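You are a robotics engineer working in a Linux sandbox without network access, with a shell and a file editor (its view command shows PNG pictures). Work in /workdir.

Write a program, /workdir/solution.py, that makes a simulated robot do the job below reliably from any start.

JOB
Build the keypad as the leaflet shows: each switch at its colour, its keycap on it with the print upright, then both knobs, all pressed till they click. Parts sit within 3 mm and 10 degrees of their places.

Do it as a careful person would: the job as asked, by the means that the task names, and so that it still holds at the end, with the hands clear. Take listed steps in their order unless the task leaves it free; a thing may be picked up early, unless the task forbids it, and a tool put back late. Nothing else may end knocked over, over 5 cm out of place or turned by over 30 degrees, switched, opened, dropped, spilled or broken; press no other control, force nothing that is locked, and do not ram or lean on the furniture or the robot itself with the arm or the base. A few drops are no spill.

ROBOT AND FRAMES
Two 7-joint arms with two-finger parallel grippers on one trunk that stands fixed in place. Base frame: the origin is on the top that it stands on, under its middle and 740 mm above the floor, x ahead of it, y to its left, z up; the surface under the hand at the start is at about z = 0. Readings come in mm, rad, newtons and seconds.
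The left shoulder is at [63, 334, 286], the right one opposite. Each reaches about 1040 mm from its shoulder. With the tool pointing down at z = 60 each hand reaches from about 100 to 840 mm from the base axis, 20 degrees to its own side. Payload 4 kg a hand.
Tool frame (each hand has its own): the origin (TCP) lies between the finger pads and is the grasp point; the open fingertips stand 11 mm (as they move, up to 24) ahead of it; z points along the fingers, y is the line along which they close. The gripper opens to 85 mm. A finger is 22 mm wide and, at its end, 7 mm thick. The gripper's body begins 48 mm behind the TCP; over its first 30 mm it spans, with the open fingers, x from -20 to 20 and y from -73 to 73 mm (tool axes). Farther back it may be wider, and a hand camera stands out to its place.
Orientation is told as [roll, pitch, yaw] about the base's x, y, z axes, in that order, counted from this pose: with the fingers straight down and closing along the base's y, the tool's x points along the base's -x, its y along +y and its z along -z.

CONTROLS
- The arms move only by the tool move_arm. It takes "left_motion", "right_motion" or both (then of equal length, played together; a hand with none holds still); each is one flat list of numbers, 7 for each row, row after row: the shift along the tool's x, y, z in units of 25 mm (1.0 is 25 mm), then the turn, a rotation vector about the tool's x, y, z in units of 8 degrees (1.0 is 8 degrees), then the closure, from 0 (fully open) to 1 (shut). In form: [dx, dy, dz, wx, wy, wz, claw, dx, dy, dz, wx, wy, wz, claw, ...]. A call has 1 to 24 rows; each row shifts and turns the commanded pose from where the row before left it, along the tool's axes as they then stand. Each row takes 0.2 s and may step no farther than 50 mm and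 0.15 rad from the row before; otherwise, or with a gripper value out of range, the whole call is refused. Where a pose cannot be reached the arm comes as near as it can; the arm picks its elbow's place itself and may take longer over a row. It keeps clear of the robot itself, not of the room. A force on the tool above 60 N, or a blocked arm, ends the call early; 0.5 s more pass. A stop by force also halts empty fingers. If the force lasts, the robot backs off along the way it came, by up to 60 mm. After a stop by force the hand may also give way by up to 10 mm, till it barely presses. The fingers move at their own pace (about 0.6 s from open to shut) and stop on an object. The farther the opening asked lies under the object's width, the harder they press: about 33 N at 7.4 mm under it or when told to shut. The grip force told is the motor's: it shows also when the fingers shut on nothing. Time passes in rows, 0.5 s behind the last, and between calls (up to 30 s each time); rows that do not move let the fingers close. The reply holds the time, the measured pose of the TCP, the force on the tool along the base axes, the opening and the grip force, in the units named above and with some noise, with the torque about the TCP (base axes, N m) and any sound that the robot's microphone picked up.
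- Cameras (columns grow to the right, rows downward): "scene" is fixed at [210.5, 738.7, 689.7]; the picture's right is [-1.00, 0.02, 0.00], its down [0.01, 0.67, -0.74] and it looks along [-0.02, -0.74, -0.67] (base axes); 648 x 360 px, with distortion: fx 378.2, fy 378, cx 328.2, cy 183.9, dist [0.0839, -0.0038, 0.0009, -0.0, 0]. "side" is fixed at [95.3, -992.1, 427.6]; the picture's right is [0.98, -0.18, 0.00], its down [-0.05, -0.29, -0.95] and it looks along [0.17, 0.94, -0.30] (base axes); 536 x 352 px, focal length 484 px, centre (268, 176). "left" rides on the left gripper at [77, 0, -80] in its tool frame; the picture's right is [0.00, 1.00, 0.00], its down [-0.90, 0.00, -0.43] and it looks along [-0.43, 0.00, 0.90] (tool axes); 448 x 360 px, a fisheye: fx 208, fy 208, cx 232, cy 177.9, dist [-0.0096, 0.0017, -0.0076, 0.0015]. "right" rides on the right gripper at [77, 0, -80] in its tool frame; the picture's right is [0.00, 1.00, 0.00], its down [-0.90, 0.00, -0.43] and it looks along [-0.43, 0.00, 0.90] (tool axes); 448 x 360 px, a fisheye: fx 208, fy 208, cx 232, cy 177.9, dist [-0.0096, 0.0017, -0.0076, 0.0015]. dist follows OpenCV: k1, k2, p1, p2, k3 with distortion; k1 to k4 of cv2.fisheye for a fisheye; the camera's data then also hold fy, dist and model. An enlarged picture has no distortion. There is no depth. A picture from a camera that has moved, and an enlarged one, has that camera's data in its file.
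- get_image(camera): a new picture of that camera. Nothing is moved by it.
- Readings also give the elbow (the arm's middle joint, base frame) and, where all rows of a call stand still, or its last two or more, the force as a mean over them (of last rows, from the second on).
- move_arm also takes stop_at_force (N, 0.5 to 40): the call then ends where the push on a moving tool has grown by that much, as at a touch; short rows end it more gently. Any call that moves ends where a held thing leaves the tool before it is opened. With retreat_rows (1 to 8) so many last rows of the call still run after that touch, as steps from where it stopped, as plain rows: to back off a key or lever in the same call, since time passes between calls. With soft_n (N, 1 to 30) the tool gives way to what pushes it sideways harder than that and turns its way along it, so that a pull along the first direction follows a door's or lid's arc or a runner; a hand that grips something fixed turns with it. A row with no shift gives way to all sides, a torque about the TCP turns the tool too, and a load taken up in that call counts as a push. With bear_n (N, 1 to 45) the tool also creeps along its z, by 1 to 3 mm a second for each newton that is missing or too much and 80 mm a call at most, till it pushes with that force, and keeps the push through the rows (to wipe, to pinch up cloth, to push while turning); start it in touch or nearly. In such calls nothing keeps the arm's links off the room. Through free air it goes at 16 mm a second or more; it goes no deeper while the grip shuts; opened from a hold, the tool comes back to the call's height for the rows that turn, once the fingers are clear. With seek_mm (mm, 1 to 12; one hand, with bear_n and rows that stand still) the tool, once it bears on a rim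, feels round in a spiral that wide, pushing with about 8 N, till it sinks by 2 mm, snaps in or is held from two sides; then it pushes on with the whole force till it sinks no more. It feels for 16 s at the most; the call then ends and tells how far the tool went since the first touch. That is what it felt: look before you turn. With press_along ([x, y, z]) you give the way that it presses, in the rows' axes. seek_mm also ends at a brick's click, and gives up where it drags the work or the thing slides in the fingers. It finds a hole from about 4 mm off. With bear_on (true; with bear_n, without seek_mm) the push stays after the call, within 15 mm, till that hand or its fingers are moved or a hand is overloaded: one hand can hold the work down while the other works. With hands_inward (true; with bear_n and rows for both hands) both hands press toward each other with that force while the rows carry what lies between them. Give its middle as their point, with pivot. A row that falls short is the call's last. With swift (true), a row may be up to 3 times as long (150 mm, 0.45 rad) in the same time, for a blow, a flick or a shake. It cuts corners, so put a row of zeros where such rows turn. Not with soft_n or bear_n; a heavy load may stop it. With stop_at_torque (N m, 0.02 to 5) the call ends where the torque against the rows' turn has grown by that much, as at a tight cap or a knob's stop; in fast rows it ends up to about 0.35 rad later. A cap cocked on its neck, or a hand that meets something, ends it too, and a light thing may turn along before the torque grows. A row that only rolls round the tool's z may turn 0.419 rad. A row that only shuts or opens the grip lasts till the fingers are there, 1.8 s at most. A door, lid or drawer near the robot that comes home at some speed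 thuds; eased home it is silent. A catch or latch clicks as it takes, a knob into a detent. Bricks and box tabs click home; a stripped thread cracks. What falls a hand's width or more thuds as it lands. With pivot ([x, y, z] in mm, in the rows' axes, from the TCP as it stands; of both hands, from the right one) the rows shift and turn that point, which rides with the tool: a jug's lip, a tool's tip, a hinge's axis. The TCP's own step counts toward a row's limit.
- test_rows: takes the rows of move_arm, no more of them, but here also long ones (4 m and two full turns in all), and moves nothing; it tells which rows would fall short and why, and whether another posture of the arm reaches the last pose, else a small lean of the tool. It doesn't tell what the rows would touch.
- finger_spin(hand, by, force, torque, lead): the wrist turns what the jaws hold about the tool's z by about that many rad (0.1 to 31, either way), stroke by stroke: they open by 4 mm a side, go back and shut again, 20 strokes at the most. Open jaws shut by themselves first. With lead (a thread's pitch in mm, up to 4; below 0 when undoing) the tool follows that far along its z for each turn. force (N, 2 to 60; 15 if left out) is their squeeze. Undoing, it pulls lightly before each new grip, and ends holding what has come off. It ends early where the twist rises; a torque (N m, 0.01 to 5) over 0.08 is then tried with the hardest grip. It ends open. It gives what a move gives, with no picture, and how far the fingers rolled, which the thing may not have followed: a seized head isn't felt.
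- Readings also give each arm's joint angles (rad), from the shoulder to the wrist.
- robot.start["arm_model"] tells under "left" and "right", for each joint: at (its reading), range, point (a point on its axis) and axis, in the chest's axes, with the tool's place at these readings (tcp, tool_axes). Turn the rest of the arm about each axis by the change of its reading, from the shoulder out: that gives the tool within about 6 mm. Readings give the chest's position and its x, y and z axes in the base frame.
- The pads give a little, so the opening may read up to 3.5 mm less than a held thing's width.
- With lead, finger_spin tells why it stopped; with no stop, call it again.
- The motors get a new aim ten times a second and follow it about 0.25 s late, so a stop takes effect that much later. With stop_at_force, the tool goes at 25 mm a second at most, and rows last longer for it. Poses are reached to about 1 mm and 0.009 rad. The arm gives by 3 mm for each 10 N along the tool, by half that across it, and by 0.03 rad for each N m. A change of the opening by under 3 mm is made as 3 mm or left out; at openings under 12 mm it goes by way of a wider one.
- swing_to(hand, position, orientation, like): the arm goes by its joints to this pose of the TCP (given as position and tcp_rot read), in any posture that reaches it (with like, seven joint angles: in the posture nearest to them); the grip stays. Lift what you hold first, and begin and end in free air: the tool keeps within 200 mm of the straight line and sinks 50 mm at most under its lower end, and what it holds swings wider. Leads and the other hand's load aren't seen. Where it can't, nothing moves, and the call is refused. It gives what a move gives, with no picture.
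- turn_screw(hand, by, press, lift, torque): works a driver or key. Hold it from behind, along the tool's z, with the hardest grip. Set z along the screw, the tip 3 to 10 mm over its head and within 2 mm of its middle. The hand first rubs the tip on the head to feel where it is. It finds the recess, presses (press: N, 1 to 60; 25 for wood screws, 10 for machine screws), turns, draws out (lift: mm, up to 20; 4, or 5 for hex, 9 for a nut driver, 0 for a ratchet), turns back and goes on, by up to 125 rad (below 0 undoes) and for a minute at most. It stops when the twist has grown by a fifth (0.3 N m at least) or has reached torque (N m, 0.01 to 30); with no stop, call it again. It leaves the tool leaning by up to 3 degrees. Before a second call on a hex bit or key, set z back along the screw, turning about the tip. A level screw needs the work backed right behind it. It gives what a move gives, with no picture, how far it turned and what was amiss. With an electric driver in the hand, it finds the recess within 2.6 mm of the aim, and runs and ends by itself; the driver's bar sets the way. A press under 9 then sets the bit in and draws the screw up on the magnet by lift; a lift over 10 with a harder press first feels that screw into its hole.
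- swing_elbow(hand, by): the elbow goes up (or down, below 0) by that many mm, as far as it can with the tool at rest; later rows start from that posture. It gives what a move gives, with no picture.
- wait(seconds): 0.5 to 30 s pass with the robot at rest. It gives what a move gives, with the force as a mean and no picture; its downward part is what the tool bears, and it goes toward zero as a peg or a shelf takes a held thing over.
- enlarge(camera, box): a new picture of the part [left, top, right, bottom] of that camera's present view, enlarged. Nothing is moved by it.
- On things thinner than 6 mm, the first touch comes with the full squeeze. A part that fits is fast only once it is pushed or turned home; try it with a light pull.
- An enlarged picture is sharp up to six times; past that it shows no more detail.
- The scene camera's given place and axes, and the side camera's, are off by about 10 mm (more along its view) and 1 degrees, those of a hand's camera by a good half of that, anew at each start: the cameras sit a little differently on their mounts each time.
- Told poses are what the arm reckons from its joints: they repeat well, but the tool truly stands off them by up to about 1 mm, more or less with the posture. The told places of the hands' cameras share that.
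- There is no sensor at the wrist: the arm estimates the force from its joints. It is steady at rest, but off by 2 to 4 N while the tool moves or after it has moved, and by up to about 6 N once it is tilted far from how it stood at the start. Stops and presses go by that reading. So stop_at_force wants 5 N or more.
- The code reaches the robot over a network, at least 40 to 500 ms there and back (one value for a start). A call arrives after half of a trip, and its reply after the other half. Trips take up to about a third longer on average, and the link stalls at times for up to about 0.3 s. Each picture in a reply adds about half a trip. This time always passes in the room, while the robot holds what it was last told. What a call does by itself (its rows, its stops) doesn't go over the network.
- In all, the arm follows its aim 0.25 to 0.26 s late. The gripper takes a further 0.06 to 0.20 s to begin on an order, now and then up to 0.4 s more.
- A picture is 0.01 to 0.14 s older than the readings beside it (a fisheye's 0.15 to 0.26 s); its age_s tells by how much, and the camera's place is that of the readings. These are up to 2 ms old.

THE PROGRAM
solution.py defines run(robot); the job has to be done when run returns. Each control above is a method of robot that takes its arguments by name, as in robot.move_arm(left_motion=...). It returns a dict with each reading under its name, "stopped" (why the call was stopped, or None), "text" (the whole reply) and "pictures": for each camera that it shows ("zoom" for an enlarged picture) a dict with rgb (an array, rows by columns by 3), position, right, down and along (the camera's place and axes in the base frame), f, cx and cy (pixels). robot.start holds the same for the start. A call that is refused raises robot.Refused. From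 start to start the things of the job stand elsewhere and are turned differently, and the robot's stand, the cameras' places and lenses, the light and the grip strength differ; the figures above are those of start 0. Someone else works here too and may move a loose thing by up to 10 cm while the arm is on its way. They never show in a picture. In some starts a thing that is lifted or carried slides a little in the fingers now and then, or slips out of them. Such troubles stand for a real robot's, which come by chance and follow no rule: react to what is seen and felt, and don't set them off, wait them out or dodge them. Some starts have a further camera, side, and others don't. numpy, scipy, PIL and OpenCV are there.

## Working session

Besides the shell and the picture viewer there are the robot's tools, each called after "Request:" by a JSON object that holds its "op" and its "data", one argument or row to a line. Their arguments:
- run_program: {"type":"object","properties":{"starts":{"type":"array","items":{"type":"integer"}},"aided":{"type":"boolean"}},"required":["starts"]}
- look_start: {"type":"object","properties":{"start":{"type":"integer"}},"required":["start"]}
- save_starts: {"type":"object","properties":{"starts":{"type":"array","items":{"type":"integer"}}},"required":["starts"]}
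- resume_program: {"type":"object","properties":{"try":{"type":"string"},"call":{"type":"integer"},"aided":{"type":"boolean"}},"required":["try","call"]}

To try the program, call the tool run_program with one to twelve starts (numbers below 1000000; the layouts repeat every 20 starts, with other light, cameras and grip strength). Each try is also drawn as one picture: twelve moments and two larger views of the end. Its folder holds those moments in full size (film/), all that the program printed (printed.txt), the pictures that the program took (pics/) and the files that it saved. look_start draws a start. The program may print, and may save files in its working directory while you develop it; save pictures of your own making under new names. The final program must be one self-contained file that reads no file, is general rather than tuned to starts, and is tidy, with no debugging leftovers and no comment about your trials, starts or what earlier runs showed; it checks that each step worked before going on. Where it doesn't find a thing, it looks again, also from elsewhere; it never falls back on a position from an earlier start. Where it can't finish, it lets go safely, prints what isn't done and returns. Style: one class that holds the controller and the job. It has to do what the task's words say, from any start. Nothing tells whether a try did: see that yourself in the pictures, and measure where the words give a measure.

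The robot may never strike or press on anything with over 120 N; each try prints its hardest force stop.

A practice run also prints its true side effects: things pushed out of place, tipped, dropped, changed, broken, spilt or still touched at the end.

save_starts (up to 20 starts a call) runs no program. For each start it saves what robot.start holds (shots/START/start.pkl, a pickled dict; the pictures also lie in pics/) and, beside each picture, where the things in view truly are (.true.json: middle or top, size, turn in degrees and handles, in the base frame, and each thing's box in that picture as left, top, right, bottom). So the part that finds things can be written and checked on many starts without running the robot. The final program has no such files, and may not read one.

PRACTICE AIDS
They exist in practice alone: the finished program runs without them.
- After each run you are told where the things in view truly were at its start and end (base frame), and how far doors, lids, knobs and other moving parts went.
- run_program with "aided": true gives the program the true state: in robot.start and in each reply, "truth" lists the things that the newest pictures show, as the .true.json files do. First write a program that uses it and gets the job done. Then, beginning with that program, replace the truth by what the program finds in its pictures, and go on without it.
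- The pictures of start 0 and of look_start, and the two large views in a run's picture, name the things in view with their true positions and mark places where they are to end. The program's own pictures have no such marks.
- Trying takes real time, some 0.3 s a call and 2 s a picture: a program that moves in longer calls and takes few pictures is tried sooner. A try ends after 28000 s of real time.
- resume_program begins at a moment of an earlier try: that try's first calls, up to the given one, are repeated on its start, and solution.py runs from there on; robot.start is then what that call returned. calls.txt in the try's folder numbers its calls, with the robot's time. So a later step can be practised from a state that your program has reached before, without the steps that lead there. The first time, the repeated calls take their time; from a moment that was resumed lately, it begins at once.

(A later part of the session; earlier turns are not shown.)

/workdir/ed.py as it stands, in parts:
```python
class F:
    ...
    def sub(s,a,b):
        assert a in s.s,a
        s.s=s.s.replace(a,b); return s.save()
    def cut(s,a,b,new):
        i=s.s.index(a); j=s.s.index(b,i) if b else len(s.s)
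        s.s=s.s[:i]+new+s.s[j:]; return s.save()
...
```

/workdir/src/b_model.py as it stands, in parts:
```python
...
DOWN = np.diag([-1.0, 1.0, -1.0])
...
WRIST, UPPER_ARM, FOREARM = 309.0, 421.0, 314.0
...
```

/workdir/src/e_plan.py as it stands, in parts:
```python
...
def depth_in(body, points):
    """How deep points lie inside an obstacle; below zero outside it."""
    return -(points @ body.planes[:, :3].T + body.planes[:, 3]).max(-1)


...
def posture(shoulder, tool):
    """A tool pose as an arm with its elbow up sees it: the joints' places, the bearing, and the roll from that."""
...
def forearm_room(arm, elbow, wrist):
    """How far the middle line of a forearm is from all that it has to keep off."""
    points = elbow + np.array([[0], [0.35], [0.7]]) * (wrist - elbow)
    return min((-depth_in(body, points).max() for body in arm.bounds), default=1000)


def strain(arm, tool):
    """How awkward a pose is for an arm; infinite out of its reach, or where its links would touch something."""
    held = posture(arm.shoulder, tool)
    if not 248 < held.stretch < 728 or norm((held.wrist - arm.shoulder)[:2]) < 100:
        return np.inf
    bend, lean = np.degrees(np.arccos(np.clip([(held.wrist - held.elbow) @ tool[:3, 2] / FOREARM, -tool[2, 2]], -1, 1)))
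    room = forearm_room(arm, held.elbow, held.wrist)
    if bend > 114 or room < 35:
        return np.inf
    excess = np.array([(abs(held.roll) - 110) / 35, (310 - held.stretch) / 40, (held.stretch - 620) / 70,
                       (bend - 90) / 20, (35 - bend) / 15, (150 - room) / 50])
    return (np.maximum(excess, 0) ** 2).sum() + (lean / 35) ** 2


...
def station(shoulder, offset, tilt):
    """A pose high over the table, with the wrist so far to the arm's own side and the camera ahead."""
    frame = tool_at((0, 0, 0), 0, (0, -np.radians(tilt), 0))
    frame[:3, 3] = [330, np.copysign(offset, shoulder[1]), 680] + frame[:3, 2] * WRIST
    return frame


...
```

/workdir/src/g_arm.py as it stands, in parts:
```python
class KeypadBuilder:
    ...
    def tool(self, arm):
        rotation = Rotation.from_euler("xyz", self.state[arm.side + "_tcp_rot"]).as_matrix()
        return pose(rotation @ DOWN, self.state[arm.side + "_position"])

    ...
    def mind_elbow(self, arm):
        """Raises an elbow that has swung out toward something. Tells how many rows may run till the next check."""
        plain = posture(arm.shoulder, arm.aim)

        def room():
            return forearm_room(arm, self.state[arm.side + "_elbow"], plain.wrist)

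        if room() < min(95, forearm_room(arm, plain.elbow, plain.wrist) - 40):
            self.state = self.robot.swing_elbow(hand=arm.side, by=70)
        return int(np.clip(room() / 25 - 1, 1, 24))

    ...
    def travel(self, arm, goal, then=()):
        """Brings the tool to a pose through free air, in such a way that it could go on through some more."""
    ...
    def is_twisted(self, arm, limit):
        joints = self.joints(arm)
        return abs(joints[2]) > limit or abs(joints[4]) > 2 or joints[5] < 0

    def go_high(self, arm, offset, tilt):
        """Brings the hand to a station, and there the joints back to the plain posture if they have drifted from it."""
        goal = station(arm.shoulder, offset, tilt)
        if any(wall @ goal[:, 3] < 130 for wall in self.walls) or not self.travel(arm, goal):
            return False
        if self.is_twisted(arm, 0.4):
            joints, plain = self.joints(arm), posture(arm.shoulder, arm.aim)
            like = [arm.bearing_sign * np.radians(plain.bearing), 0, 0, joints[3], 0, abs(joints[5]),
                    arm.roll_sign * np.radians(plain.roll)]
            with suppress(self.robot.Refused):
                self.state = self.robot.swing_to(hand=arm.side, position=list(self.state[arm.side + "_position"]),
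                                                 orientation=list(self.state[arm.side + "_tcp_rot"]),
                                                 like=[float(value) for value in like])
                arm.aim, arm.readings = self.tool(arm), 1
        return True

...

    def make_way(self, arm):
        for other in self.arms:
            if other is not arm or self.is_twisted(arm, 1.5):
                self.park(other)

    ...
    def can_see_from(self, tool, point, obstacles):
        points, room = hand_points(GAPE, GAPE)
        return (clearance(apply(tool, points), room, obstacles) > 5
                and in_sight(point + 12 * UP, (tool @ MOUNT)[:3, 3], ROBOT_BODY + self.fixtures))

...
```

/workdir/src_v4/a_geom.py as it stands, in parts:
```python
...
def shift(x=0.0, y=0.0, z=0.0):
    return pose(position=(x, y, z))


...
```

```bash
cd /workdir && cat src/h_job.py
```

```text
    # Planning

    def seat(self, step, spin, held):
        """The tool's pose that has a held part on its seat."""
        return self.case @ shift(*step.at, step.kind.seat) @ pose(about("z", spin)) @ inv(held)

    def effort(self, arm, tool, part):
        """How awkward a pose is for an arm; the more so if it has come to nothing with this part before."""
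        return strain(arm, tool) + REGRIP * sum(other is arm and alike(tool, old, 20, 25) for other, old in part.tried)

    def new_task(self, part, step):
        """What planning for a part needs: all that is in its way, and where each arm could set it down."""
        obstacles = self.obstacles(but=[part])
        room, elbow_room = (np.min([-depth_in(body, self.clearings + 10 * UP) for body in bodies], axis=0)
                            for bodies in (obstacles, ROBOT_BODY + self.fixtures))
        places = {arm.side: [] for arm in self.arms}
        for arm in self.arms:
            options = [(strain(arm, tool_at(place + 30 * UP, heading(place - arm.shoulder))) / 2
                        + 30 / near + 100 / far + norm(place - self.case[:3, 3]) / 250
                        + 1.5 * sum(norm(place - old) < 30 for old in part.landed), place)
                       for place, near, far in zip(self.clearings, room, elbow_room) if near > 22]
            for cost, place in sorted(options, key=itemgetter(0)):
                if len(places[arm.side]) < 8 and all(norm(place - other) > 60 for _, other in places[arm.side]):
                    places[arm.side].append((cost, place))
        return Record(part=part, step=step, obstacles=obstacles, places=places, outlooks={})

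    def outlook(self, task, frame):
        """What it would cost to go on with a part from a pose."""
        key = tuple((frame[:3] + 0.013).round(1).ravel())
        if task.step and key not in task.outlooks:
            task.outlooks[key] = next(self.plans(task, frame, task.obstacles, False), [4 * REGRIP])[0]
        return task.outlooks.get(key, 0)

    def landings(self, task, arm, held, release):
        """Tool poses that set a held part down on bare table, with their costs; the best for going on first."""
        kind = task.part.kind

        def standing(yaw, place):
            tool = tool_at(place, yaw) @ pose(about("y", release.tilt))
            return grounded(kind, tool @ held, place) @ tool

        def refine(tool, place):
            outlook = self.outlook(task, come_to_rest(kind, tool @ held, release.rest, place))
            yield max(outlook - release.work, 0), tool

        options = []
        if has_room(standing(0, np.zeros(3)), GAPE, []):
            for (cost, place), yaw in product(task.places[arm.side], range(0, 360, 30)):
                tool = standing(yaw, place)
                options.append((cost + self.effort(arm, tool, task.part), (tool, place)))
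        return ((cost, tool) for cost, tool in best_first(options, refine) if has_room(tool, GAPE, task.obstacles))

    def plans(self, task, frame, obstacles, in_full):
        """Ways to take a part at a pose and put it in, or else to set it down more handily; the cheapest first.

        Unless in full, only the plain grips are tried, and it is left open where the part would be set down.
        """
        part, step = task.part, task.step

        def goals(arm, hold, spin, release):
            if release:
                return list(islice(self.landings(task, arm, hold.held, release), 2)) if in_full else [(2, None)]
            seat = self.seat(step, spin, hold.held)
            return [(0, seat)] if hold.seats and has_room(seat, 24, task.obstacles) else []

        def refine(arm, grip, spin, release):
            grip.holds = grip.holds or holds(part.kind, frame, grip)
            for hold in grip.holds:
                if hold.free is None:
                    hold.free = has_room(hold.tool, hold.opening, obstacles)
                ends = hold.free and goals(arm, hold, spin, release)
                if ends:
                    plan = dict(arm=arm, part=part, hold=hold, held=hold.held, spin=spin)
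                    return [(hold.cost + cost, Record(**plan, goal=goal)) for cost, goal in ends]
            return []

        options = []
        for grip, arm in product(grips(part.kind, frame, in_full), self.arms):
            cost, held = grip.cost + self.effort(arm, grip.tool, part) + 1.5 * arm.parked, inv(grip.tool) @ grip.settled
            if cost < np.inf:
                for spin in part.kind.spins if step and grip.seats else ():
                    seat = self.seat(step, spin, held)
                    options.append((cost + self.effort(arm, seat, part) + twist(grip.tool, seat) / 200,
                                    (arm, grip, spin, None)))
                options += [(cost + REGRIP - 2 + release.cost, (arm, grip, None, release))
                            for release in releases(part.kind, held)]
        return best_first(options, refine)

    def rehearse(self, plan):
        """Whether the arm can go through a plan from where it is. If not, notes the pose that it cannot come to."""
        arm, tool = plan.arm, plan.hold.tool
        self.make_way(arm)
        self.set_grip(arm, min(arm.opening, GAPE))
        lifted, over, missed = lift_off(tool), shift(z=40) @ plan.goal, tool
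        for there, roll in islice(self.routes(arm, arm.aim, self.roll(arm), tool @ shift(z=-22)), 3):
            if self.in_reach(arm, there + [tool]):
                if any(self.in_reach(arm, there + [tool] + lifted + onward + [shift(z=-8) @ plan.goal])
                       for onward, _ in islice(self.routes(arm, lifted[-1], roll, over, plan), 3)):
                    return True
                missed = plan.goal
                break
        plan.part.tried.append((arm, missed))
        return False

    def choose(self, part, step, brushing=False):
        """The best plan for a part that an arm can go through. If brushing, the fingers may graze light things."""
        obstacles = self.obstacles(self.parts, tight=True) if brushing else self.obstacles([part])
        obstacles.append(support(part.kind, part.frame))
        before = len(part.tried)
        for _, plan in islice(self.plans(self.new_task(part, step), part.frame, obstacles, True), 200):
            missed = part.tried[before:]
            if len(missed) > 20:
                break
            if not any(arm is plan.arm and alike(tool, end, 15, 8)
                       for arm, tool in missed for end in (plan.hold.tool, plan.goal)) and self.rehearse(plan):
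                return plan
        return None

    # Handling

    def feel(self, arm, goal, force=7, step=2.0):
        """Moves slowly to a pose, or till something is in the way. Tells how far from the pose the tool ended."""
        self.play(arm, subdivide(arm.aim, [goal], step) + [goal], stop_at_force=force)
        return gap(self.tool(arm), goal)

    def rise(self, arm, height):
        return self.follow(arm, [shift(z=height) @ arm.aim])

    def let_go(self, arm):
        """Opens the fingers a little and draws them back. What they held is to be looked for under them."""
        part, held = arm.load.part, arm.load.held
        arm.load, arm.aim = None, self.tool(arm)
        part.place, part.frame = apply(arm.aim @ held, (0, 0, part.kind.waist)), None
        part.place[2] = min(part.place[2], 32 if norm((part.place - self.case[:3, 3])[:2]) < 70 else 12)
        self.set_grip(arm, max(round(self.width(arm) + 9), 23))
        self.follow(arm, [arm.aim @ shift(z=-14), shift(z=12) @ arm.aim @ shift(z=-14)])

    def has_load(self, arm):
        """Whether the hand still holds its part."""
        if arm.load and abs(self.width(arm) - arm.load.width) > 5:
            self.let_go(arm)
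        return arm.load is not None

    def last_look(self, plan):
        """Brings the fingers near a part, looking at it from two sides on the way. Tells how it truly lies."""
        arm, part, kind, tool = plan.arm, plan.part, plan.part.kind, plan.hold.tool
        before, obstacles, views = tool @ shift(z=-22), self.obstacles(), []
        for aside in ((-70, 0, -45), (-40, 50, -45), (-40, -50, -45), (0, 0, -60)):
            glance = before @ shift(*aside)
            if self.can_see_from(glance, part.place, obstacles) and self.travel(arm, glance, [before, tool]):
                views.append(self.look(arm, part.place, 50))
                break
        if not self.travel(arm, before, [tool]):
            return None
        views.append(self.look(arm, part.place, 45))
        views = [view for view in views if in_sight(part.place, view.eye, ROBOT_BODY)]
        if not views:
            return part.frame
        guesses = [part.frame] + best_shifts(views, kind.model, part.frame, grid(*[span(3, 0.6)] * 3), 0.5)
        frame, sureness = best_fit(fit_part(views, part.colour, kind, guess, 4) for guess in guesses)
        if sureness < 0.55 or fit_pose(views[-1:], kind.model, frame, (0.6, 0.3), (0.5, 0.5, 0.5, 1, 1, 1))[1] < 0.4:
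            return None
        waist = apply(frame, (0, 0, kind.waist))
        too_high = np.median([0, waist[2] - part.place[2], apply(frame, kind.model.corners)[:, 2].min()])
        ray = unit(waist - views[-1].eye)
        return shift(*ray * too_high / max(-ray[2], 0.6)) @ frame

    def take(self, plan):
        """Grips a part and lifts it. Tells whether the hand has it."""
        arm, part, kind, held = plan.arm, plan.part, plan.part.kind, plan.held.copy()
        self.set_grip(arm, plan.hold.opening)
        frame = self.last_look(plan)
        if frame is None:
            part.tried.append((arm, plan.hold.tool))
            return False
        tool = frame @ inv(part.frame) @ plan.hold.tool
        self.follow(arm, [tool @ shift(z=-15)])
        if self.feel(arm, tool) < 2.5:
            self.set_grip(arm, 0)
        if arm.opening or not -5 < self.width(arm) - np.ptp(apply(held, kind.model.corners)[:, 1]) < 6:
            part.tried.append((arm, tool))
            self.set_grip(arm, plan.hold.opening)
            self.follow(arm, [tool @ shift(z=-25)])
            return False
        waist = apply(held, (0, 0, kind.waist))
        held[:3, 3] += (apply(inv(self.tool(arm)) @ tool, waist) - waist) * [1, 0, 1]
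        arm.load = Record(part=part, held=held, width=self.width(arm))
        self.sources.append((kind, part.place))
        if plan.spin is not None:
            arm.load.seen = self.seen_in_hand(arm)
        self.follow(arm, lift_off(arm.aim))
        return self.has_load(arm)

    def seen_in_hand(self, arm):
        """Where a held part seems to be in the hand, if it can only slide along the fingers."""
        kind, tool = arm.load.part.kind, self.tool(arm)
        frame = tool @ pose(DOWN, arm.load.held[:3, 3])
        views = [self.look(arm, apply(frame, (0, 0, kind.waist)), 45)]
        guesses = [frame] + best_shifts(views, kind.model, frame, span(9, 0.3)[:, None] * frame[:3, 2], 0.3, 2)
        frame, share = best_fit(fit_pose(views, kind.model, guess, (0.8, 0.5, 0.3), (0.03, 0.3, 3, 1, 1, 1))
                                for guess in guesses)
        return inv(tool) @ frame, share

    def put_down(self, arm, step, planned=()):
        """Stands the held part on bare table."""
        part, held = arm.load.part, arm.load.held
        task = self.new_task(part, step)
        others = best_first([(release.cost, [release]) for release in releases(part.kind, held)],
                            lambda release: islice(self.landings(task, arm, held, release), 12))
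        for tool in chain(planned, (tool for _, tool in others)):
            there = self.travel(arm, shift(z=40) @ tool, [tool]) and self.follow(arm, [shift(z=20) @ tool])
            if not self.has_load(arm):
                return
            if there:
                if self.feel(arm, shift(z=-0.8) @ tool) < 9:
                    break
                self.rise(arm, 25)
                self.clearings = self.clearings[norm(self.clearings - (tool @ held)[:3, 3], axis=1) > 25]
        else:
            self.feel(arm, shift(z=TIP - arm.aim[2, 3]) @ arm.aim)
        self.let_go(arm)
        part.landed.append(part.place)

    def track_case(self, arm, step, size):
        """Finds the case again from where the hand is, near where it was last seen."""
        target = np.array([*step.at, PLATE])
        view = self.look(arm, apply(self.case, (target + [0, 0, PLATE]) / 2 if size > 130 else target), size)
        case, share = fit_case([view], self.seated, self.case)
        if share > 0.55:
            self.case = case
        return share > 0.55

    def search_case(self, arm):
        """Looks round from higher up for a case that has been moved."""
        views = []
        for height in (130, 100):
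            self.travel(arm, shift(z=height) @ arm.aim)
            views += self.look_around(arm)
            case, share = find_case(views, self.seated)
            if share > 0.5:
                self.case = case
                return True
        return False

    def hover(self, arm, step, spin):
        """Brings the held part just over its seat, with the case freshly measured."""
        for _ in range(3):
            seat = self.seat(step, spin, arm.load.held)
            there = (has_room(seat, 24, self.obstacles(but=[arm.load.part]))
                     and self.travel(arm, shift(z=40) @ seat, [shift(z=-8) @ seat]))
            if not self.has_load(arm):
                return False
            if not there:
                arm.load.part.tried.append((arm, seat))
                return False
            if self.track_case(arm, step, 170):
                self.follow(arm, [shift(z=step.kind.hover + 5) @ self.seat(step, spin, arm.load.held)])
                if not self.has_load(arm) or self.track_case(arm, step, 110):
                    return self.has_load(arm)
            if not (self.search_case(arm) and self.has_load(arm)):
                return False
        return False

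    def press(self, arm, bottom):
        """Pushes down, harder each time, till there is a click or the fingers have slid past the pose for that."""
        for force, depth, pace in ((25, 26, 1.2), (40, 40, 1.8), (40, 44, 3.0)):
            if not self.clicked and arm.aim[2, 3] > bottom[2, 3] - 3:
                self.feel(arm, shift(z=-depth) @ arm.aim, force, pace)
                if not self.state["stopped"]:
                    self.rise(arm, self.tool(arm)[2, 3] - arm.aim[2, 3])

    def insert(self, arm, step, spin):
        """Puts the held part on its seat, presses it and lets go. Keeps it if it has slid or finds no way in."""
        kind, load = step.kind, arm.load
        for offset in ((0, 0), (0, 0), (0.9, 0), (-0.9, 0), (0, 0.9), (0, -0.9), (1.8, 0), (-1.8, 0)):
            self.clicked = False
            if not self.hover(arm, step, spin):
                return
            (first, clear), (now, still) = load.seen, self.seen_in_hand(arm)
            if gap(first, now) > 0.8 or still < 0.6 * clear:
                return
            seat = self.seat(step, spin, load.held) @ shift(*offset)
            self.follow(arm, [shift(z=kind.hover) @ seat])
            if self.has_load(arm):
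                self.feel(arm, shift(z=-2.5) @ seat, 7, 1.0)
            if not self.has_load(arm):
                return
            if self.clicked or self.tool(arm)[2, 3] - seat[2, 3] < kind.loose:
                self.press(arm, seat)
                self.let_go(arm)
                return
            self.rise(arm, 12)

    def is_in(self, arm, step):
        """Whether a step's part shows on its seat. A bare switch looks somewhat like its keycap."""
        frame = self.case @ shift(*step.at, step.kind.seat)
        view = self.look(arm, apply(frame, (0, 0, step.kind.waist)), 50)
        least = 0.7 if step.kind.name == "keycap" and not self.clicked else 0.5
        return overlap(view, step.colour, step.kind, frame) > least

    def secure(self, arm, step):
        """Whether a step's part is on its seat under the open hand. Presses it if it has not clicked there yet."""
        if not self.is_over(arm.aim[:3, 3], step.at):
            return False
        if not self.clicked and self.is_in(arm, step):
            self.press_with_tips(arm, step)
        return self.is_in(arm, step)

    def press_with_tips(self, arm, step):
        """Presses a part that sits loose on its seat with the shut fingertips."""
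        self.set_grip(arm, 0)
        height = step.kind.seat + step.kind.model.corners[:, 2].max() + TIP
        top = pose(turn(swing(arm.aim[:3, 2], -UP)) @ arm.aim[:3, :3], apply(self.case, (*step.at, height)))
        if self.follow(arm, [shift(z=5) @ top]):
            self.press(arm, shift(z=-3) @ top)
        self.rise(arm, 25)
        self.set_grip(arm, GAPE)

    # The job

    def plan_for(self, part, step):
        """A plan for a part, or for a neighbour that is in its way."""
        for other in self.neighbours(part, 48):
            if other.frame is None and among(other, self.parts):
                self.inspect(other)
        plan = self.choose(part, step)
        for other in self.neighbours(part, 48):
            plan = plan or other.frame is not None and self.choose(other, None)
        return plan or self.choose(part, step, brushing=True)

    def fit(self, step):
        """Gets one part onto the case. Tells whether it is on its seat."""
        self.clicked = False
        for attempt in range(1, 17):
            if attempt % 6 == 0:
                self.survey(STATIONS)
            part = self.find(step)
            plan = part and self.plan_for(part, step)
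            if not plan:
                return False
            arm = plan.arm
            if plan.spin is None:
                if self.take(plan):
                    self.put_down(arm, step if plan.part is part else None, [plan.goal])
                continue
            on_seat = self.is_on_seat(part.kind, part.frame, step.at)
            if on_seat:
                self.travel(arm, plan.hold.tool @ shift(z=-26))
            elif self.take(plan):
                self.insert(arm, step, plan.spin)
            if self.has_load(arm):
                self.put_down(arm, step)
            elif self.secure(arm, step) and (self.clicked or on_seat):
                self.forget(part)
                self.seated += ((step.kind.name, step.at),)
                self.done += [step] * self.clicked
                return True
        return False

    def park_both(self):
        for arm in self.arms:
            self.park(arm)

    def build(self):
        """Does the whole job. What fails is tried again from the parked arms, at once and before the next stage."""
        self.calibrate()
        if not any(self.survey(stations) for stations in (STATIONS, OTHER_STATIONS)):
            return
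        for kind in KINDS.values():
            missed = []
            for step in STEPS:
                ready = kind.name != "keycap" or ("switch", step.at) in self.seated
                if step.kind is kind and ready and not self.fit(step):
                    self.park_both()
                    missed += [] if self.fit(step) else [step]
            for step in missed:
                self.fit(step)
        self.park_both()
```

```bash
cd /workdir && cat src/f_plan.py && cat exp6.py final.py mk.sh em.py
```

```text
def new_grip(tool, settled, cost, lifts, seats):
    return Record(tool=tool, settled=settled, cost=cost, lifts=lifts, seats=seats, holds=None)


def grips(kind, frame, rough):
    """The ways to set the fingers on a part that lies at a pose; if rough, also those that turn it as they shut.

    Each has the tool's pose, the part's pose once it is squeezed, a measure of how poor a way it is, by how much the
    fingers may stay short of that pose, and whether the part can be put in from there without being set down first.
    """
    waist = apply(frame, (0, 0, kind.waist))
    turns = [frame @ pose(about("z", spin)) for spin in range(0, 360, kind.period)]
    if angle(frame[:3, 2], UP) < 62:
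        for turned in turns:
            tool = turned @ pose(DOWN, (0, 0, kind.tips[0] + TIP))
            yield new_grip(tool, frame, 0, np.subtract(kind.tips, kind.tips[0]), True)
    axes = [(turned[:3, 1], 1.5) for turned in turns] + [(frame[:3, 2], 6), (-frame[:3, 2], 6)] * rough
    for (axis, cost), skew in product(axes, (0, -15, 15, -30, 30) if rough else (0,)):
        if abs(axis[2]) < 0.65:
            level = axis * [1, 1, 0]
            settled = pose(about("z", skew) @ turn(swing(axis, level)), waist) @ shift(*-waist) @ frame
            for tilt in range(-30, 61, 15):
                tool = pose(about("z", heading(level) + skew - 90) @ DOWN @ about("y", tilt), waist) @ shift(z=3 - TIP)
                yield new_grip(tool, settled, cost + 6 * abs(axis[2]) + abs(skew) / 5, (0, 2.5, 5), False)


def holds(kind, frame, grip):
    """The forms of a grip, the best first: deeper or shallower, to either side, and more or less open before."""
    corners, waist = apply(frame, kind.model.corners), apply(frame, (0, 0, kind.waist))
    found = []
    for (rank, lift), (aside, spare) in product(enumerate(grip.lifts), ((0, 10), (0, 6), (-6, 7), (6, 7))):
        tool = grip.tool @ shift(aside, 0, -lift)
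        cost = 0.8 * rank + abs(aside) / 3 + (10 - spare) / 3
        opening = round(2 * abs((corners - waist) @ tool[:3, 1]).max() + spare)
        found.append(Record(tool=tool, opening=opening, held=inv(tool) @ grip.settled, cost=cost, free=None,
                            seats=grip.seats and rank < 2))
    return sorted(found, key=lambda hold: hold.cost)


def support(kind, frame):
    """What a part that is raised or propped up may be lying on."""
    corners = apply(frame, kind.model.corners)
    top = corners[:, 2].min()
    propped = kind.name == "keycap" and 5 < angle(frame[:3, 2], UP) < 60
    if propped:
        top = np.sort(corners[:, 2])[:4].max()
    body = obstacle(solid(circle(45, -20, frame[:2, 3], 8), circle(45, max(top, -5), frame[:2, 3], 8)))
    if propped:
        body.planes = np.vstack([body.planes, inv(frame)[2]])
    return body


def releases(kind, held):
    """The tilts of the tool about its closing line at which to let go of a part, and how the part then comes to rest.

    The work is the least that is still to be done to stand the part up; the cost includes it.
    """
    return releases_of(kind.name, round(held[0, 2], 2), round(held[2, 2], 2))


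@lru_cache(maxsize=None)
def releases_of(name, across, along):
    tilts = np.arange(-38, 62, 2.0)
    height = np.sin(np.radians(tilts)) * across - np.cos(np.radians(tilts)) * along
    leans = np.degrees(np.arccos(np.clip(height / max(np.hypot(across, along), 0.5), -1, 1)))
    found = []
    for rest, slack in KINDS[name].rests.items():
        costs = np.where(abs(leans - rest) <= slack, 2 * ((leans - rest) / slack) ** 2 + (tilts / 35) ** 2, np.inf)
        work = REGRIP * np.digitize(rest, (62, 125))
        found += [Record(tilt=tilt, rest=rest, work=work, cost=work + cost - (tilt / 35) ** 2)
                  for tilt, before, cost, after in zip(tilts, np.r_[np.inf, costs], costs, np.r_[costs[1:], np.inf])
                  if before > cost <= after]
    return found


def grounded(kind, frame, place):
    """The shift that puts a part at a pose on the table at a place."""
    waist, floor = apply(frame, (0, 0, kind.waist)), apply(frame, kind.hull.corners)[:, 2].min()
    return shift(*place - [waist[0], waist[1], floor])


def come_to_rest(kind, frame, rest, place):
    """The pose into which a part falls that is let go at a place."""
    axis, tilt = frame[:3, 2], np.radians(rest)
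    frame = pose(turn(swing(axis, unit(axis * [1, 1, 0]) * np.sin(tilt) + UP * np.cos(tilt))) @ frame[:3, :3])
    return grounded(kind, frame, place) @ frame


def lift_off(tool):
    return [shift(z=15) @ tool, shift(z=15) @ tool @ shift(z=-18)]


def has_room(tool, opening, obstacles, spare=0.3):
    """Whether a hand can come to a pose, move its fingers there and leave again, without touching anything."""
    points, room = hand_points(opening, 15)
    return all(clearance(apply(frame, points), room, obstacles, spare + 1) > spare
               for frame in (tool, tool @ shift(z=-8), tool @ shift(z=-20), *lift_off(tool)))
POSES=[
 [183.5, 79.9, 86.6, 3.0326, 0.8158, 0.0054],
 [286.1, 75.1, 66.4, -3.0332, -0.816, -0.003],
 [218.5, 36.5, 85.2, -2.6335, -0.7225, -1.0948],
]
def run(robot):
    np.set_printoptions(suppress=True,precision=2,linewidth=200)
    k=KeypadBuilder(robot); L,arm=k.arms
    def say(t): print(t,np.round(k.state['right_position']),'E',np.round(k.state['right_elbow']),np.round(k.joints(arm),1),k.state['stopped'],[l[:60] for l in k.state['text'].split('\n') if 'short' in l or 'leant' in l])
    for a in k.arms: k.follow(a,[shift(z=max(370-a.aim[2,3],0))@a.aim])
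    k.park(L); k.set_grip(arm,28); T=[pose(turn(p[3:]),p[:3]) for p in POSES]
    k.go_high(arm,210,0); k.travel(arm,T[0]); k.travel(arm,T[1]); say('insp')
    k.mind_elbow=lambda arm:24
    before=T[2]@shift(z=60)
    k.travel(arm,T[2]); say('glance'); k.follow(arm,[T[2]@shift(z=31)]); say('mid'); k.follow(arm,[T[2]@shift(z=51)]); say('before')
    for name,d in (('+x',(50,0,0)),('up',(0,0,50)),('+x up',(40,0,40)),('-y',(0,-50,0)),('+y',(0,50,0)),('+y up',(0,40,40)),('-x',(-50,0,0)),('+x+y up',(40,40,30))): print(name,k.in_reach(arm,[shift(*d)@arm.aim]),end='; ')
    up=pose(turn(0.3*swing(arm.aim[:3,2],-UP))@arm.aim[:3,:3],arm.aim[:3,3]+[0,0,10]); print('straighten',k.in_reach(arm,[up]))
    k.state=robot.swing_elbow(hand='right',by=300); say('elbow')
    print('park',k.go_high(arm,210,0)); say('after')
    if arm.aim[2,3]<200:
        g=station(arm.shoulder,210,0)
        try: k.state=robot.swing_to(hand='right',position=list(g[:3,3]),orientation=list(Rotation.from_matrix(g[:3,:3]@DOWN).as_euler('xyz'))); say('swing')
        except robot.Refused as e: print(e)
def run(robot):
    builder = KeypadBuilder(robot)
    builder.build()
    for step in STEPS:
        if not among(step, builder.done):
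            print(f"Not done: the {step.colour} {step.kind.name} is not clicked home.")
#!/bin/bash
cd /workdir; for f in src/*.py "$@"; do :; done
python - "$@" <<'P'
import sys,glob
fs=['src/head.py']+sorted(f for f in glob.glob('src/*.py') if 'head' not in f)+sys.argv[1:]
out=''
for f in fs:
    t=open(f).read().strip('\n')
    out+=('' if not out else '\n\n' if t.startswith('    ') else '\n\n\n')+t
open('solution.py','w').write(out+'\n')
P
import numpy as np,sys,os
a=np.array([0,0,110.]); d=np.array([-160,0,590.]); d/=np.linalg.norm(d)
for r in sys.argv[1:]:
    if not os.path.exists(r+'/joints.npy'): continue
    J=np.load(r+'/joints.npy'); E=J[:,5:8]; D=np.linalg.norm(np.cross(E-a,d),axis=1); i=D.argmin()
    print(r[5:],'min',round(D[i]),E[i].round(),'call',int(J[i,0]),'n<130',(D<130).sum(),'n<170',(D<170).sum(),'of',len(D),'| minz',E[:,2].min().round())
```

```bash
cd /workdir && cp -r src src_v5 && python em.py runs/01[6-9]_start* runs/02*_start* | cut -c1-150; grep -n "REGRIP\|FOREARM\|WRIST" src/a_geom.py src/b_model.py src/f_parts.py src/c_fit.py| head; python - <<'P'
from ed import F
e=F('e_plan.py')
e.sub('''    """How far the middle line of a forearm is from all that it has to keep off."""''','''    """How far three points on the middle line of a forearm are from all that it has to keep off."""''')
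e.sub('''    return min((-depth_in(body, points).max() for body in arm.bounds), default=1000)''','''    return np.min([-depth_in(body, points) for body in arm.bounds], axis=0)''')
e.sub('''    """How awkward a pose is for an arm; infinite out of its reach, or where its links would touch something."""''','''    """How awkward a pose is for an arm; infinite out of its reach, or where its links would touch something.

    A tool that leans outward close to the trunk is awkward too: it draws the elbow back, toward the mast.
    """''')
e.sub('''    room = forearm_room(arm, held.elbow, held.wrist)
''','''    room, rear = forearm_room(arm, held.elbow, held.wrist).min(), held.wrist - tool[:3, 2] * FOREARM
''')
e.sub('''(35 - bend) / 15, (150 - room) / 50])''','''(35 - bend) / 15, (150 - room) / 50, -rear[0] / 50])''')
g=F('g_arm.py')
g.sub('''        if room() < min(95, forearm_room(arm, plain.elbow, plain.wrist) - 40):''','''        if (room() < np.minimum(95, forearm_room(arm, plain.elbow, plain.wrist) - 30)).any():''')
g.sub('''int(np.clip(room() / 25 - 1, 1, 24))''','''int(np.clip(room().min() / 25 - 1, 1, 24))''')
g.cut('''    def go_high(self''','''    def make_way(''','''    def swing_to(self, arm, goal):
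        """Takes an arm by its joints to a pose, and into the plain posture."""
        joints, plain = self.joints(arm), posture(arm.shoulder, goal)
        like = np.array([arm.bearing_sign * np.radians(plain.bearing), 0, 0, joints[3], 0, abs(joints[5]),
                         arm.roll_sign * np.radians(plain.roll)])
        orientation = Rotation.from_matrix(goal[:3, :3] @ DOWN).as_euler("xyz")
        with suppress(self.robot.Refused):
            self.state = self.robot.swing_to(hand=arm.side, position=goal[:3, 3].tolist(),
                                             orientation=orientation.tolist(), like=like.tolist())
            arm.aim, arm.readings = self.tool(arm), 1

    def go_high(self, arm, offset, tilt):
        """Brings the hand to a station, and there the joints back to the plain posture if they have drifted from it."""
        goal = station(arm.shoulder, offset, tilt)
        if any(wall @ goal[:, 3] < 130 for wall in self.walls) or not self.travel(arm, goal):
            return False
        if self.is_twisted(arm, 0.4):
            self.swing_to(arm, self.tool(arm))
        return True

    def park(self, arm):
        """Takes an arm up and to its own side, clear of the work.

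        A wrist that has flipped is first turned back. An arm that is stuck with its elbow down is swung free.
        """
        if not arm.parked and self.joints(arm)[5] < 0:
            self.go_high(arm, 190, 30)
        for offset in (440, 380, 320, 260):
            arm.parked = arm.parked or self.go_high(arm, offset, 0)
        if not arm.parked and self.state[arm.side + "_elbow"][2] < arm.shoulder[2]:
            self.swing_to(arm, station(arm.shoulder, 210, 0))

''')
h=F('h_job.py')
h.sub('''        for aside in ((-70, 0, -45), (-40, 50, -45), (-40, -50, -45), (0, 0, -60)):
            glance = before @ shift(*aside)
            if self.can_see_from(glance, part.place, obstacles) and self.travel(arm, glance, [before, tool]):
''','''        glances = [(strain(arm, before @ shift(*aside)) + cost, before @ shift(*aside)) for cost, aside in (
            (0, (-70, 0, -45)), (1, (-40, 50, -45)), (1, (-40, -50, -45)), (4, (0, 0, -60)))]
        for cost, glance in sorted(glances, key=itemgetter(0)):
            if (cost < np.inf and self.can_see_from(glance, part.place, obstacles)
                    and self.travel(arm, glance, [before, tool])):
''')
P
cat ed.py; diff -r src_v5 src | head -120; awk 'length>120' src/*.py
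```

```text
016_start20 min 150 [  7. -63. 607.] call 275 n<130 0 n<170 2 of 415 | minz 440.0
016_start21 min 97 [-10.  18. 513.] call 366 n<130 18 n<170 28 of 524 | minz 425.0
016_start22 min 135 [ 30.  28. 505.] call 411 n<130 0 n<170 9 of 587 | minz 384.0
016_start25 min 90 [-18.  72. 384.] call 340 n<130 14 n<170 22 of 570 | minz 225.0
017_start23 min 101 [-23. -27. 566.] call 260 n<130 4 n<170 12 of 487 | minz 394.0
017_start26 min 106 [  2.  40. 478.] call 865 n<130 8 n<170 13 of 514 | minz 265.0
017_start27 min 201 [ 59. -68. 615.] call 563 n<130 0 n<170 0 of 460 | minz 369.0
017_start28 min 245 [108. -68. 612.] call 1097 n<130 0 n<170 0 of 622 | minz 366.0
018_start24 min 98 [-11. -12. 521.] call 798 n<130 11 n<170 20 of 556 | minz 281.0
018_start29 min 225 [ 97. -45. 594.] call 879 n<130 0 n<170 0 of 486 | minz 383.0
018_start30 min 114 [  1.  -1. 541.] call 176 n<130 7 n<170 7 of 453 | minz 392.0
018_start31 min 265 [177.  33. 463.] call 268 n<130 0 n<170 0 of 414 | minz 401.0
018_start33 min 104 [ -2.  22. 507.] call 865 n<130 7 n<170 7 of 455 | minz 287.0
018_start34 min 238 [118. -32. 577.] call 1285 n<130 0 n<170 0 of 451 | minz 412.0
018_start35 min 92 [-13. -57. 435.] call 3663 n<130 14 n<170 14 of 1583 | minz 336.0
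018_start36 min 192 [ 82.   4. 541.] call 768 n<130 0 n<170 0 of 545 | minz 336.0
019_start34 min 96 [-32.  34. 571.] call 221 n<130 5 n<170 6 of 499 | minz 361.0
019_start35 min 97 [ -7.  53. 447.] call 512 n<130 6 n<170 16 of 592 | minz 282.0
021_start37 min 95 [-19.  -6. 543.] call 2570 n<130 3 n<170 5 of 1080 | minz 235.0
021_start38 min 132 [ 17.   7. 552.] call 823 n<130 0 n<170 7 of 660 | minz 201.0
022_start32 min 92 [-180.  -57.  497.] call 2975 n<130 2 n<170 6 of 1522 | minz 73.0
022_start39 min 155 [ 58.  62. 438.] call 649 n<130 0 n<170 3 of 1082 | minz 120.0
src/b_model.py:32:WRIST, UPPER_ARM, FOREARM = 309.0, 421.0, 314.0
src/b_model.py:33:REGRIP = 12.0
src/b_model.py:36:             solid(circle(40, -80, sides=8), circle(50, -160, sides=8), circle(60, -WRIST - 40, sides=8)),
class F:
    def __init__(s,n): s.n='/workdir/'+(n if '/' in n or n in('dev.py','final.py','sm.py') else 'src/'+n); s.s=open(s.n).read()
    def sub(s,a,b):
        assert a in s.s,a
        s.s=s.s.replace(a,b); return s.save()
    def cut(s,a,b,new):
        i=s.s.index(a); j=s.s.index(b,i) if b else len(s.s)
        s.s=s.s[:i]+new+s.s[j:]; return s.save()
    def save(s): open(s.n,'w').write(s.s); return s
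diff -r src_v5/e_plan.py src/e_plan.py
77c77
<     """How far the middle line of a forearm is from all that it has to keep off."""
---
>     """How far three points on the middle line of a forearm are from all that it has to keep off."""
79c79
<     return min((-depth_in(body, points).max() for body in arm.bounds), default=1000)
---
>     return np.min([-depth_in(body, points) for body in arm.bounds], axis=0)
83c83,86
<     """How awkward a pose is for an arm; infinite out of its reach, or where its links would touch something."""
---
>     """How awkward a pose is for an arm; infinite out of its reach, or where its links would touch something.
> 
>     A tool that leans outward close to the trunk is awkward too: it draws the elbow back, toward the mast.
>     """
88c91
<     room = forearm_room(arm, held.elbow, held.wrist)
---
>     room, rear = forearm_room(arm, held.elbow, held.wrist).min(), held.wrist - tool[:3, 2] * FOREARM
92c95
<                        (bend - 90) / 20, (35 - bend) / 15, (150 - room) / 50])
---
>                        (bend - 90) / 20, (35 - bend) / 15, (150 - room) / 50, -rear[0] / 50])
diff -r src_v5/g_arm.py src/g_arm.py
52c52
<         if room() < min(95, forearm_room(arm, plain.elbow, plain.wrist) - 40):
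---
>         if (room() < np.minimum(95, forearm_room(arm, plain.elbow, plain.wrist) - 30)).any():
54c54
<         return int(np.clip(room() / 25 - 1, 1, 24))
---
>         return int(np.clip(room().min() / 25 - 1, 1, 24))
146a147,157
>     def swing_to(self, arm, goal):
>         """Takes an arm by its joints to a pose, and into the plain posture."""
>         joints, plain = self.joints(arm), posture(arm.shoulder, goal)
>         like = np.array([arm.bearing_sign * np.radians(plain.bearing), 0, 0, joints[3], 0, abs(joints[5]),
>                          arm.roll_sign * np.radians(plain.roll)])
>         orientation = Rotation.from_matrix(goal[:3, :3] @ DOWN).as_euler("xyz")
>         with suppress(self.robot.Refused):
>             self.state = self.robot.swing_to(hand=arm.side, position=goal[:3, 3].tolist(),
>                                              orientation=orientation.tolist(), like=like.tolist())
>             arm.aim, arm.readings = self.tool(arm), 1
> 
153,160c164
<             joints, plain = self.joints(arm), posture(arm.shoulder, arm.aim)
<             like = [arm.bearing_sign * np.radians(plain.bearing), 0, 0, joints[3], 0, abs(joints[5]),
<                     arm.roll_sign * np.radians(plain.roll)]
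<             with suppress(self.robot.Refused):
<                 self.state = self.robot.swing_to(hand=arm.side, position=list(self.state[arm.side + "_position"]),
<                                                  orientation=list(self.state[arm.side + "_tcp_rot"]),
<                                                  like=[float(value) for value in like])
<                 arm.aim, arm.readings = self.tool(arm), 1
---
>             self.swing_to(arm, self.tool(arm))
164c168,171
<         """Takes an arm up and to its own side, clear of the work. A wrist that has flipped is first turned back."""
---
>         """Takes an arm up and to its own side, clear of the work.
> 
>         A wrist that has flipped is first turned back. An arm that is stuck with its elbow down is swung free.
>         """
168a176,177
>         if not arm.parked and self.state[arm.side + "_elbow"][2] < arm.shoulder[2]:
>             self.swing_to(arm, station(arm.shoulder, 210, 0))
diff -r src_v5/h_job.py src/h_job.py
148,150c148,152
<         for aside in ((-70, 0, -45), (-40, 50, -45), (-40, -50, -45), (0, 0, -60)):
<             glance = before @ shift(*aside)
<             if self.can_see_from(glance, part.place, obstacles) and self.travel(arm, glance, [before, tool]):
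---
>         glances = [(strain(arm, before @ shift(*aside)) + cost, before @ shift(*aside)) for cost, aside in (
>             (0, (-70, 0, -45)), (1, (-40, 50, -45)), (1, (-40, -50, -45)), (4, (0, 0, -60)))]
>         for cost, glance in sorted(glances, key=itemgetter(0)):
>             if (cost < np.inf and self.can_see_from(glance, part.place, obstacles)
>                     and self.travel(arm, glance, [before, tool])):
```

```bash
cd /workdir && ./mk.sh dev.py && timeout 500 python pl4.py 0 | tail -5 | cut -c1-200; cat dev.py dev2.py | head -120
```

```text
0 [z12T104]L0/2>60s3T44,L39/0>in [z8T0]R0/0>in [z9T0]R0/0>in [z9T0]R15/0>14s0T1,R0/0>in [z9T0]R0/0>in [z9T0]R0/0>in [z9T0]R0/0>in [z9T0]L0/0>in [z4T0]L0/0>in [z3T0]L0/0>in [z10T0]R0/0>in [z10T0]L0/0>i
import pickle,time,functools,traceback,os
def p6(T): return np.r_[T[:3,3],np.degrees(Rotation.from_matrix(T[:3,:3]).as_rotvec())].round(1)
def run(robot):
    np.set_printoptions(suppress=True,linewidth=200,precision=1)
    log=open('log.txt','w',buffering=1); S=Record(calls=0,depth=0,pics=0,last=robot.start,t0=time.time())
    def say(*a): print('%4d'%S.calls,' '*S.depth,*a,file=log)
    q0={h:robot.start[h+'_joint angles'] for h in SHOULDERS}; J=[]
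    class R:
        Refused=robot.Refused; start=robot.start
        def __getattr__(s,n):
            def f(**a):
                S.calls+=1
                try: r=getattr(robot,n)(**a)
                except robot.Refused as e: say('REFUSED',n,e); raise
                if n=='test_rows':
                    if 'short' in r['text']: say('~',r['text'][:150])
                    return r
                S.last=r
                if n in('swing_to','swing_elbow'): h=a['hand']; say('SW',n,h,np.round(q0[h],2),'->',np.round(r[h+'_joint angles'],2),r[h+'_elbow'],r['stopped'])
                for h in q0: q0[h]=r.get(h+'_joint angles',q0[h])
                if n=='move_arm': h='left' if 'left_motion' in a else 'right'; J.append((S.calls,h=='left',*r[h+'_position'],*r[h+'_elbow'],*q0[h]))
                if n=='move_arm':
                    h='left' if 'left_motion' in a else 'right'
                    ex=[l[:130] for l in r['text'].split('\n') if not l.startswith(('left_','right_','chest','time','truth','left j','right j','head pan','stops so far'))]
                    hp=[l for l in ex if l.startswith('hardest press')]; ex=[l for l in ex if l not in hp]
                    if hp and hp[0]!=getattr(S,'hp',None): S.hp=hp[0]; say('HARD',h,hp[0],r[h+'_position'],r[h+'_elbow'])
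                    if ex or 'stop_at_force' in a: say('>',h,r[h+'_position'],'F',r[h+'_force'],'w',r[h+'_grip_width'],a.get('stop_at_force',''),[e[:22] if 'as much as' in e or 'changed by' in e else e for e in ex])
                return r
            return f
    def short(x):
        if isinstance(x,np.ndarray): return str(p6(x)) if x.shape==(4,4) else str(x.round(1)) if x.size<7 else '[..]'
        if isinstance(x,Record):
            d=vars(x)
            if 'side' in d: return x.side
            if 'at' in d: return f'{x.colour}-{x.kind.name}'
            if 'belief' in d: return f"{x.colour}@{x.place.round()}"+(f" {x.kind.name} T{angle(x.frame[:3,2],UP):.0f}" if x.frame is not None else '')
            if 'hold' in d: return f"PLAN {x.arm.side} {x.part.colour} lean{angle(x.hold.tool[:3,2],-UP):.0f} yaw{heading(x.hold.tool[:3,0]):.0f} open{x.hold.opening} cost{x.hold.cost:.1f} held{p6(x.held)} spin{x.spin} goal{x.goal[:3,3].round()} gl{angle(x.goal[:3,2],-UP):.0f} T{angle((x.goal@x.held)[:3,2],UP):.0f}"
            if 'name' in d: return x.name
            return 'rec'
        if isinstance(x,(tuple,list)): return '('+' '.join(map(short,x[:4]))+')'
        return '%.2f'%x if isinstance(x,float) else str(x)
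    k=KeypadBuilder(R())
    def wrap_(n,pre):
        f=getattr(k,n)
        def g(*a,**kw):
            if pre: say(n,*map(short,a)); S.depth+=1
            r=f(*a,**kw)
            if pre: S.depth-=1
            if not pre or r is not None: say('=',n,*([] if pre else map(short,a)),'->',short(r))
            return r
        setattr(k,n,g)
    for n in ('fit','survey','take','insert','put_down','search_case','press_with_tips'): wrap_(n,True)
    for n in ('inspect','choose','seen_in_hand','is_in','feel','secure'): wrap_(n,False)
    G=globals()
    def wrapf(n,fmt):
        f=G[n]
        def g(*a,**kw):
            r=f(*a,**kw); say('.',n,fmt(r,a)); return r
        G[n]=g
    wrapf('find_mount',lambda r,a:(p6(inv(MOUNT)@r[0]),round(r[1],2)))
    wrapf('identify',lambda r,a:short(r)); wrapf('print_upright',lambda r,a:round(r[1],2))
    wrapf('fit_case',lambda r,a:short(r))
    pic=k.picture; keep=[]
    def picture(arm,c,h):
        v=pic(arm,c,h); S.pics+=1
        keep.append(dict(call=S.calls,jpg=cv2.imencode('.jpg',v.rgb,[1,97])[1],f=v.f,cx=v.centre[0],cy=v.centre[1],tool=k.tool(arm),opening=k.width(arm),side=arm.side,mount=arm.mount,white=arm.white,truth=S.last.get('truth'),case=k.case,seated=k.seated,held=arm.load and arm.load.held))
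        return v
    k.picture=picture
    try:
        k.build(); un=[s for s in STEPS if not among(s,k.done)]; print('undone',[short(s) for s in un],'calls',S.calls,'real',round(time.time()-S.t0))
    except Exception:
        print(traceback.format_exc()[-260:]); say(traceback.format_exc())
    np.save('joints.npy',np.array(J)); print('cpu',round(time.process_time()))
    pickle.dump(keep,open('views.pkl','wb'))
import pickle,time,functools,traceback,os
def p6(T): return np.r_[T[:3,3],np.degrees(Rotation.from_matrix(T[:3,:3]).as_rotvec())].round(1)
def run(robot):
    np.set_printoptions(suppress=True,linewidth=200,precision=1)
    log=open('log.txt','w',buffering=1); S=Record(calls=0,depth=0,pics=0,last=robot.start,t0=time.time())
    def say(*a): print('%4d'%S.calls,' '*S.depth,*a,file=log)
    q0={h:robot.start[h+'_joint angles'] for h in SHOULDERS}; J=[]
    class R:
        Refused=robot.Refused; start=robot.start
        def __getattr__(s,n):
            def f(**a):
                S.calls+=1
                try: r=getattr(robot,n)(**a)
                except robot.Refused as e: say('REFUSED',n,e); raise
                if n=='test_rows':
                    if 'short' in r['text']: say('~',r['text'][:150])
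                    return r
                S.last=r
                if n in('swing_to','swing_elbow'): h=a['hand']; say('SW',n,h,np.round(q0[h],2),'->',np.round(r[h+'_joint angles'],2),r[h+'_elbow'],r['stopped'])
                for h in q0: q0[h]=r.get(h+'_joint angles',q0[h])
                if n=='move_arm': h='left' if 'left_motion' in a else 'right'; J.append((S.calls,h=='left',*r[h+'_position'],*r[h+'_elbow'],*q0[h]))
                if n=='move_arm':
                    h='left' if 'left_motion' in a else 'right'
                    ex=[l[:130] for l in r['text'].split('\n') if not l.startswith(('left_','right_','chest','time','truth','left j','right j','head pan','stops so far'))]
                    hp=[l for l in ex if l.startswith('hardest press')]; ex=[l for l in ex if l not in hp]
                    if hp and hp[0]!=getattr(S,'hp',None): S.hp=hp[0]; say('HARD',h,hp[0],r[h+'_position'],r[h+'_elbow'])
                    if ex or 'stop_at_force' in a: say('>',h,r[h+'_position'],'F',r[h+'_force'],'w',r[h+'_grip_width'],a.get('stop_at_force',''),[e[:22] if 'as much as' in e or 'changed by' in e else e for e in ex])
                return r
            return f
    def short(x):
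        if isinstance(x,np.ndarray): return str(p6(x)) if x.shape==(4,4) else str(x.round(1)) if x.size<7 else '[..]'
        if isinstance(x,Record):
            d=vars(x)
            if 'side' in d: return x.side
            if 'at' in d: return f'{x.colour}-{x.kind.name}'
            if 'belief' in d: return f"{x.colour}@{x.place.round()}"+(f" {x.kind.name} T{angle(x.frame[:3,2],UP):.0f}" if x.frame is not None else '')
            if 'hold' in d: return f"PLAN {x.arm.side} {x.part.colour} lean{angle(x.hold.tool[:3,2],-UP):.0f} yaw{heading(x.hold.tool[:3,0]):.0f} open{x.hold.opening} cost{x.hold.cost:.1f} held{p6(x.held)} spin{x.spin} goal{x.goal[:3,3].round()} gl{angle(x.goal[:3,2],-UP):.0f} T{angle((x.goal@x.held)[:3,2],UP):.0f}"
            if 'name' in d: return x.name
            return 'rec'
        if isinstance(x,(tuple,list)): return '('+' '.join(map(short,x[:4]))+')'
        return '%.2f'%x if isinstance(x,float) else str(x)
    k=KeypadBuilder(R())
    def wrap_(n,pre):
        f=getattr(k,n)
        def g(*a,**kw):
            if pre: say(n,*map(short,a)); S.depth+=1
```

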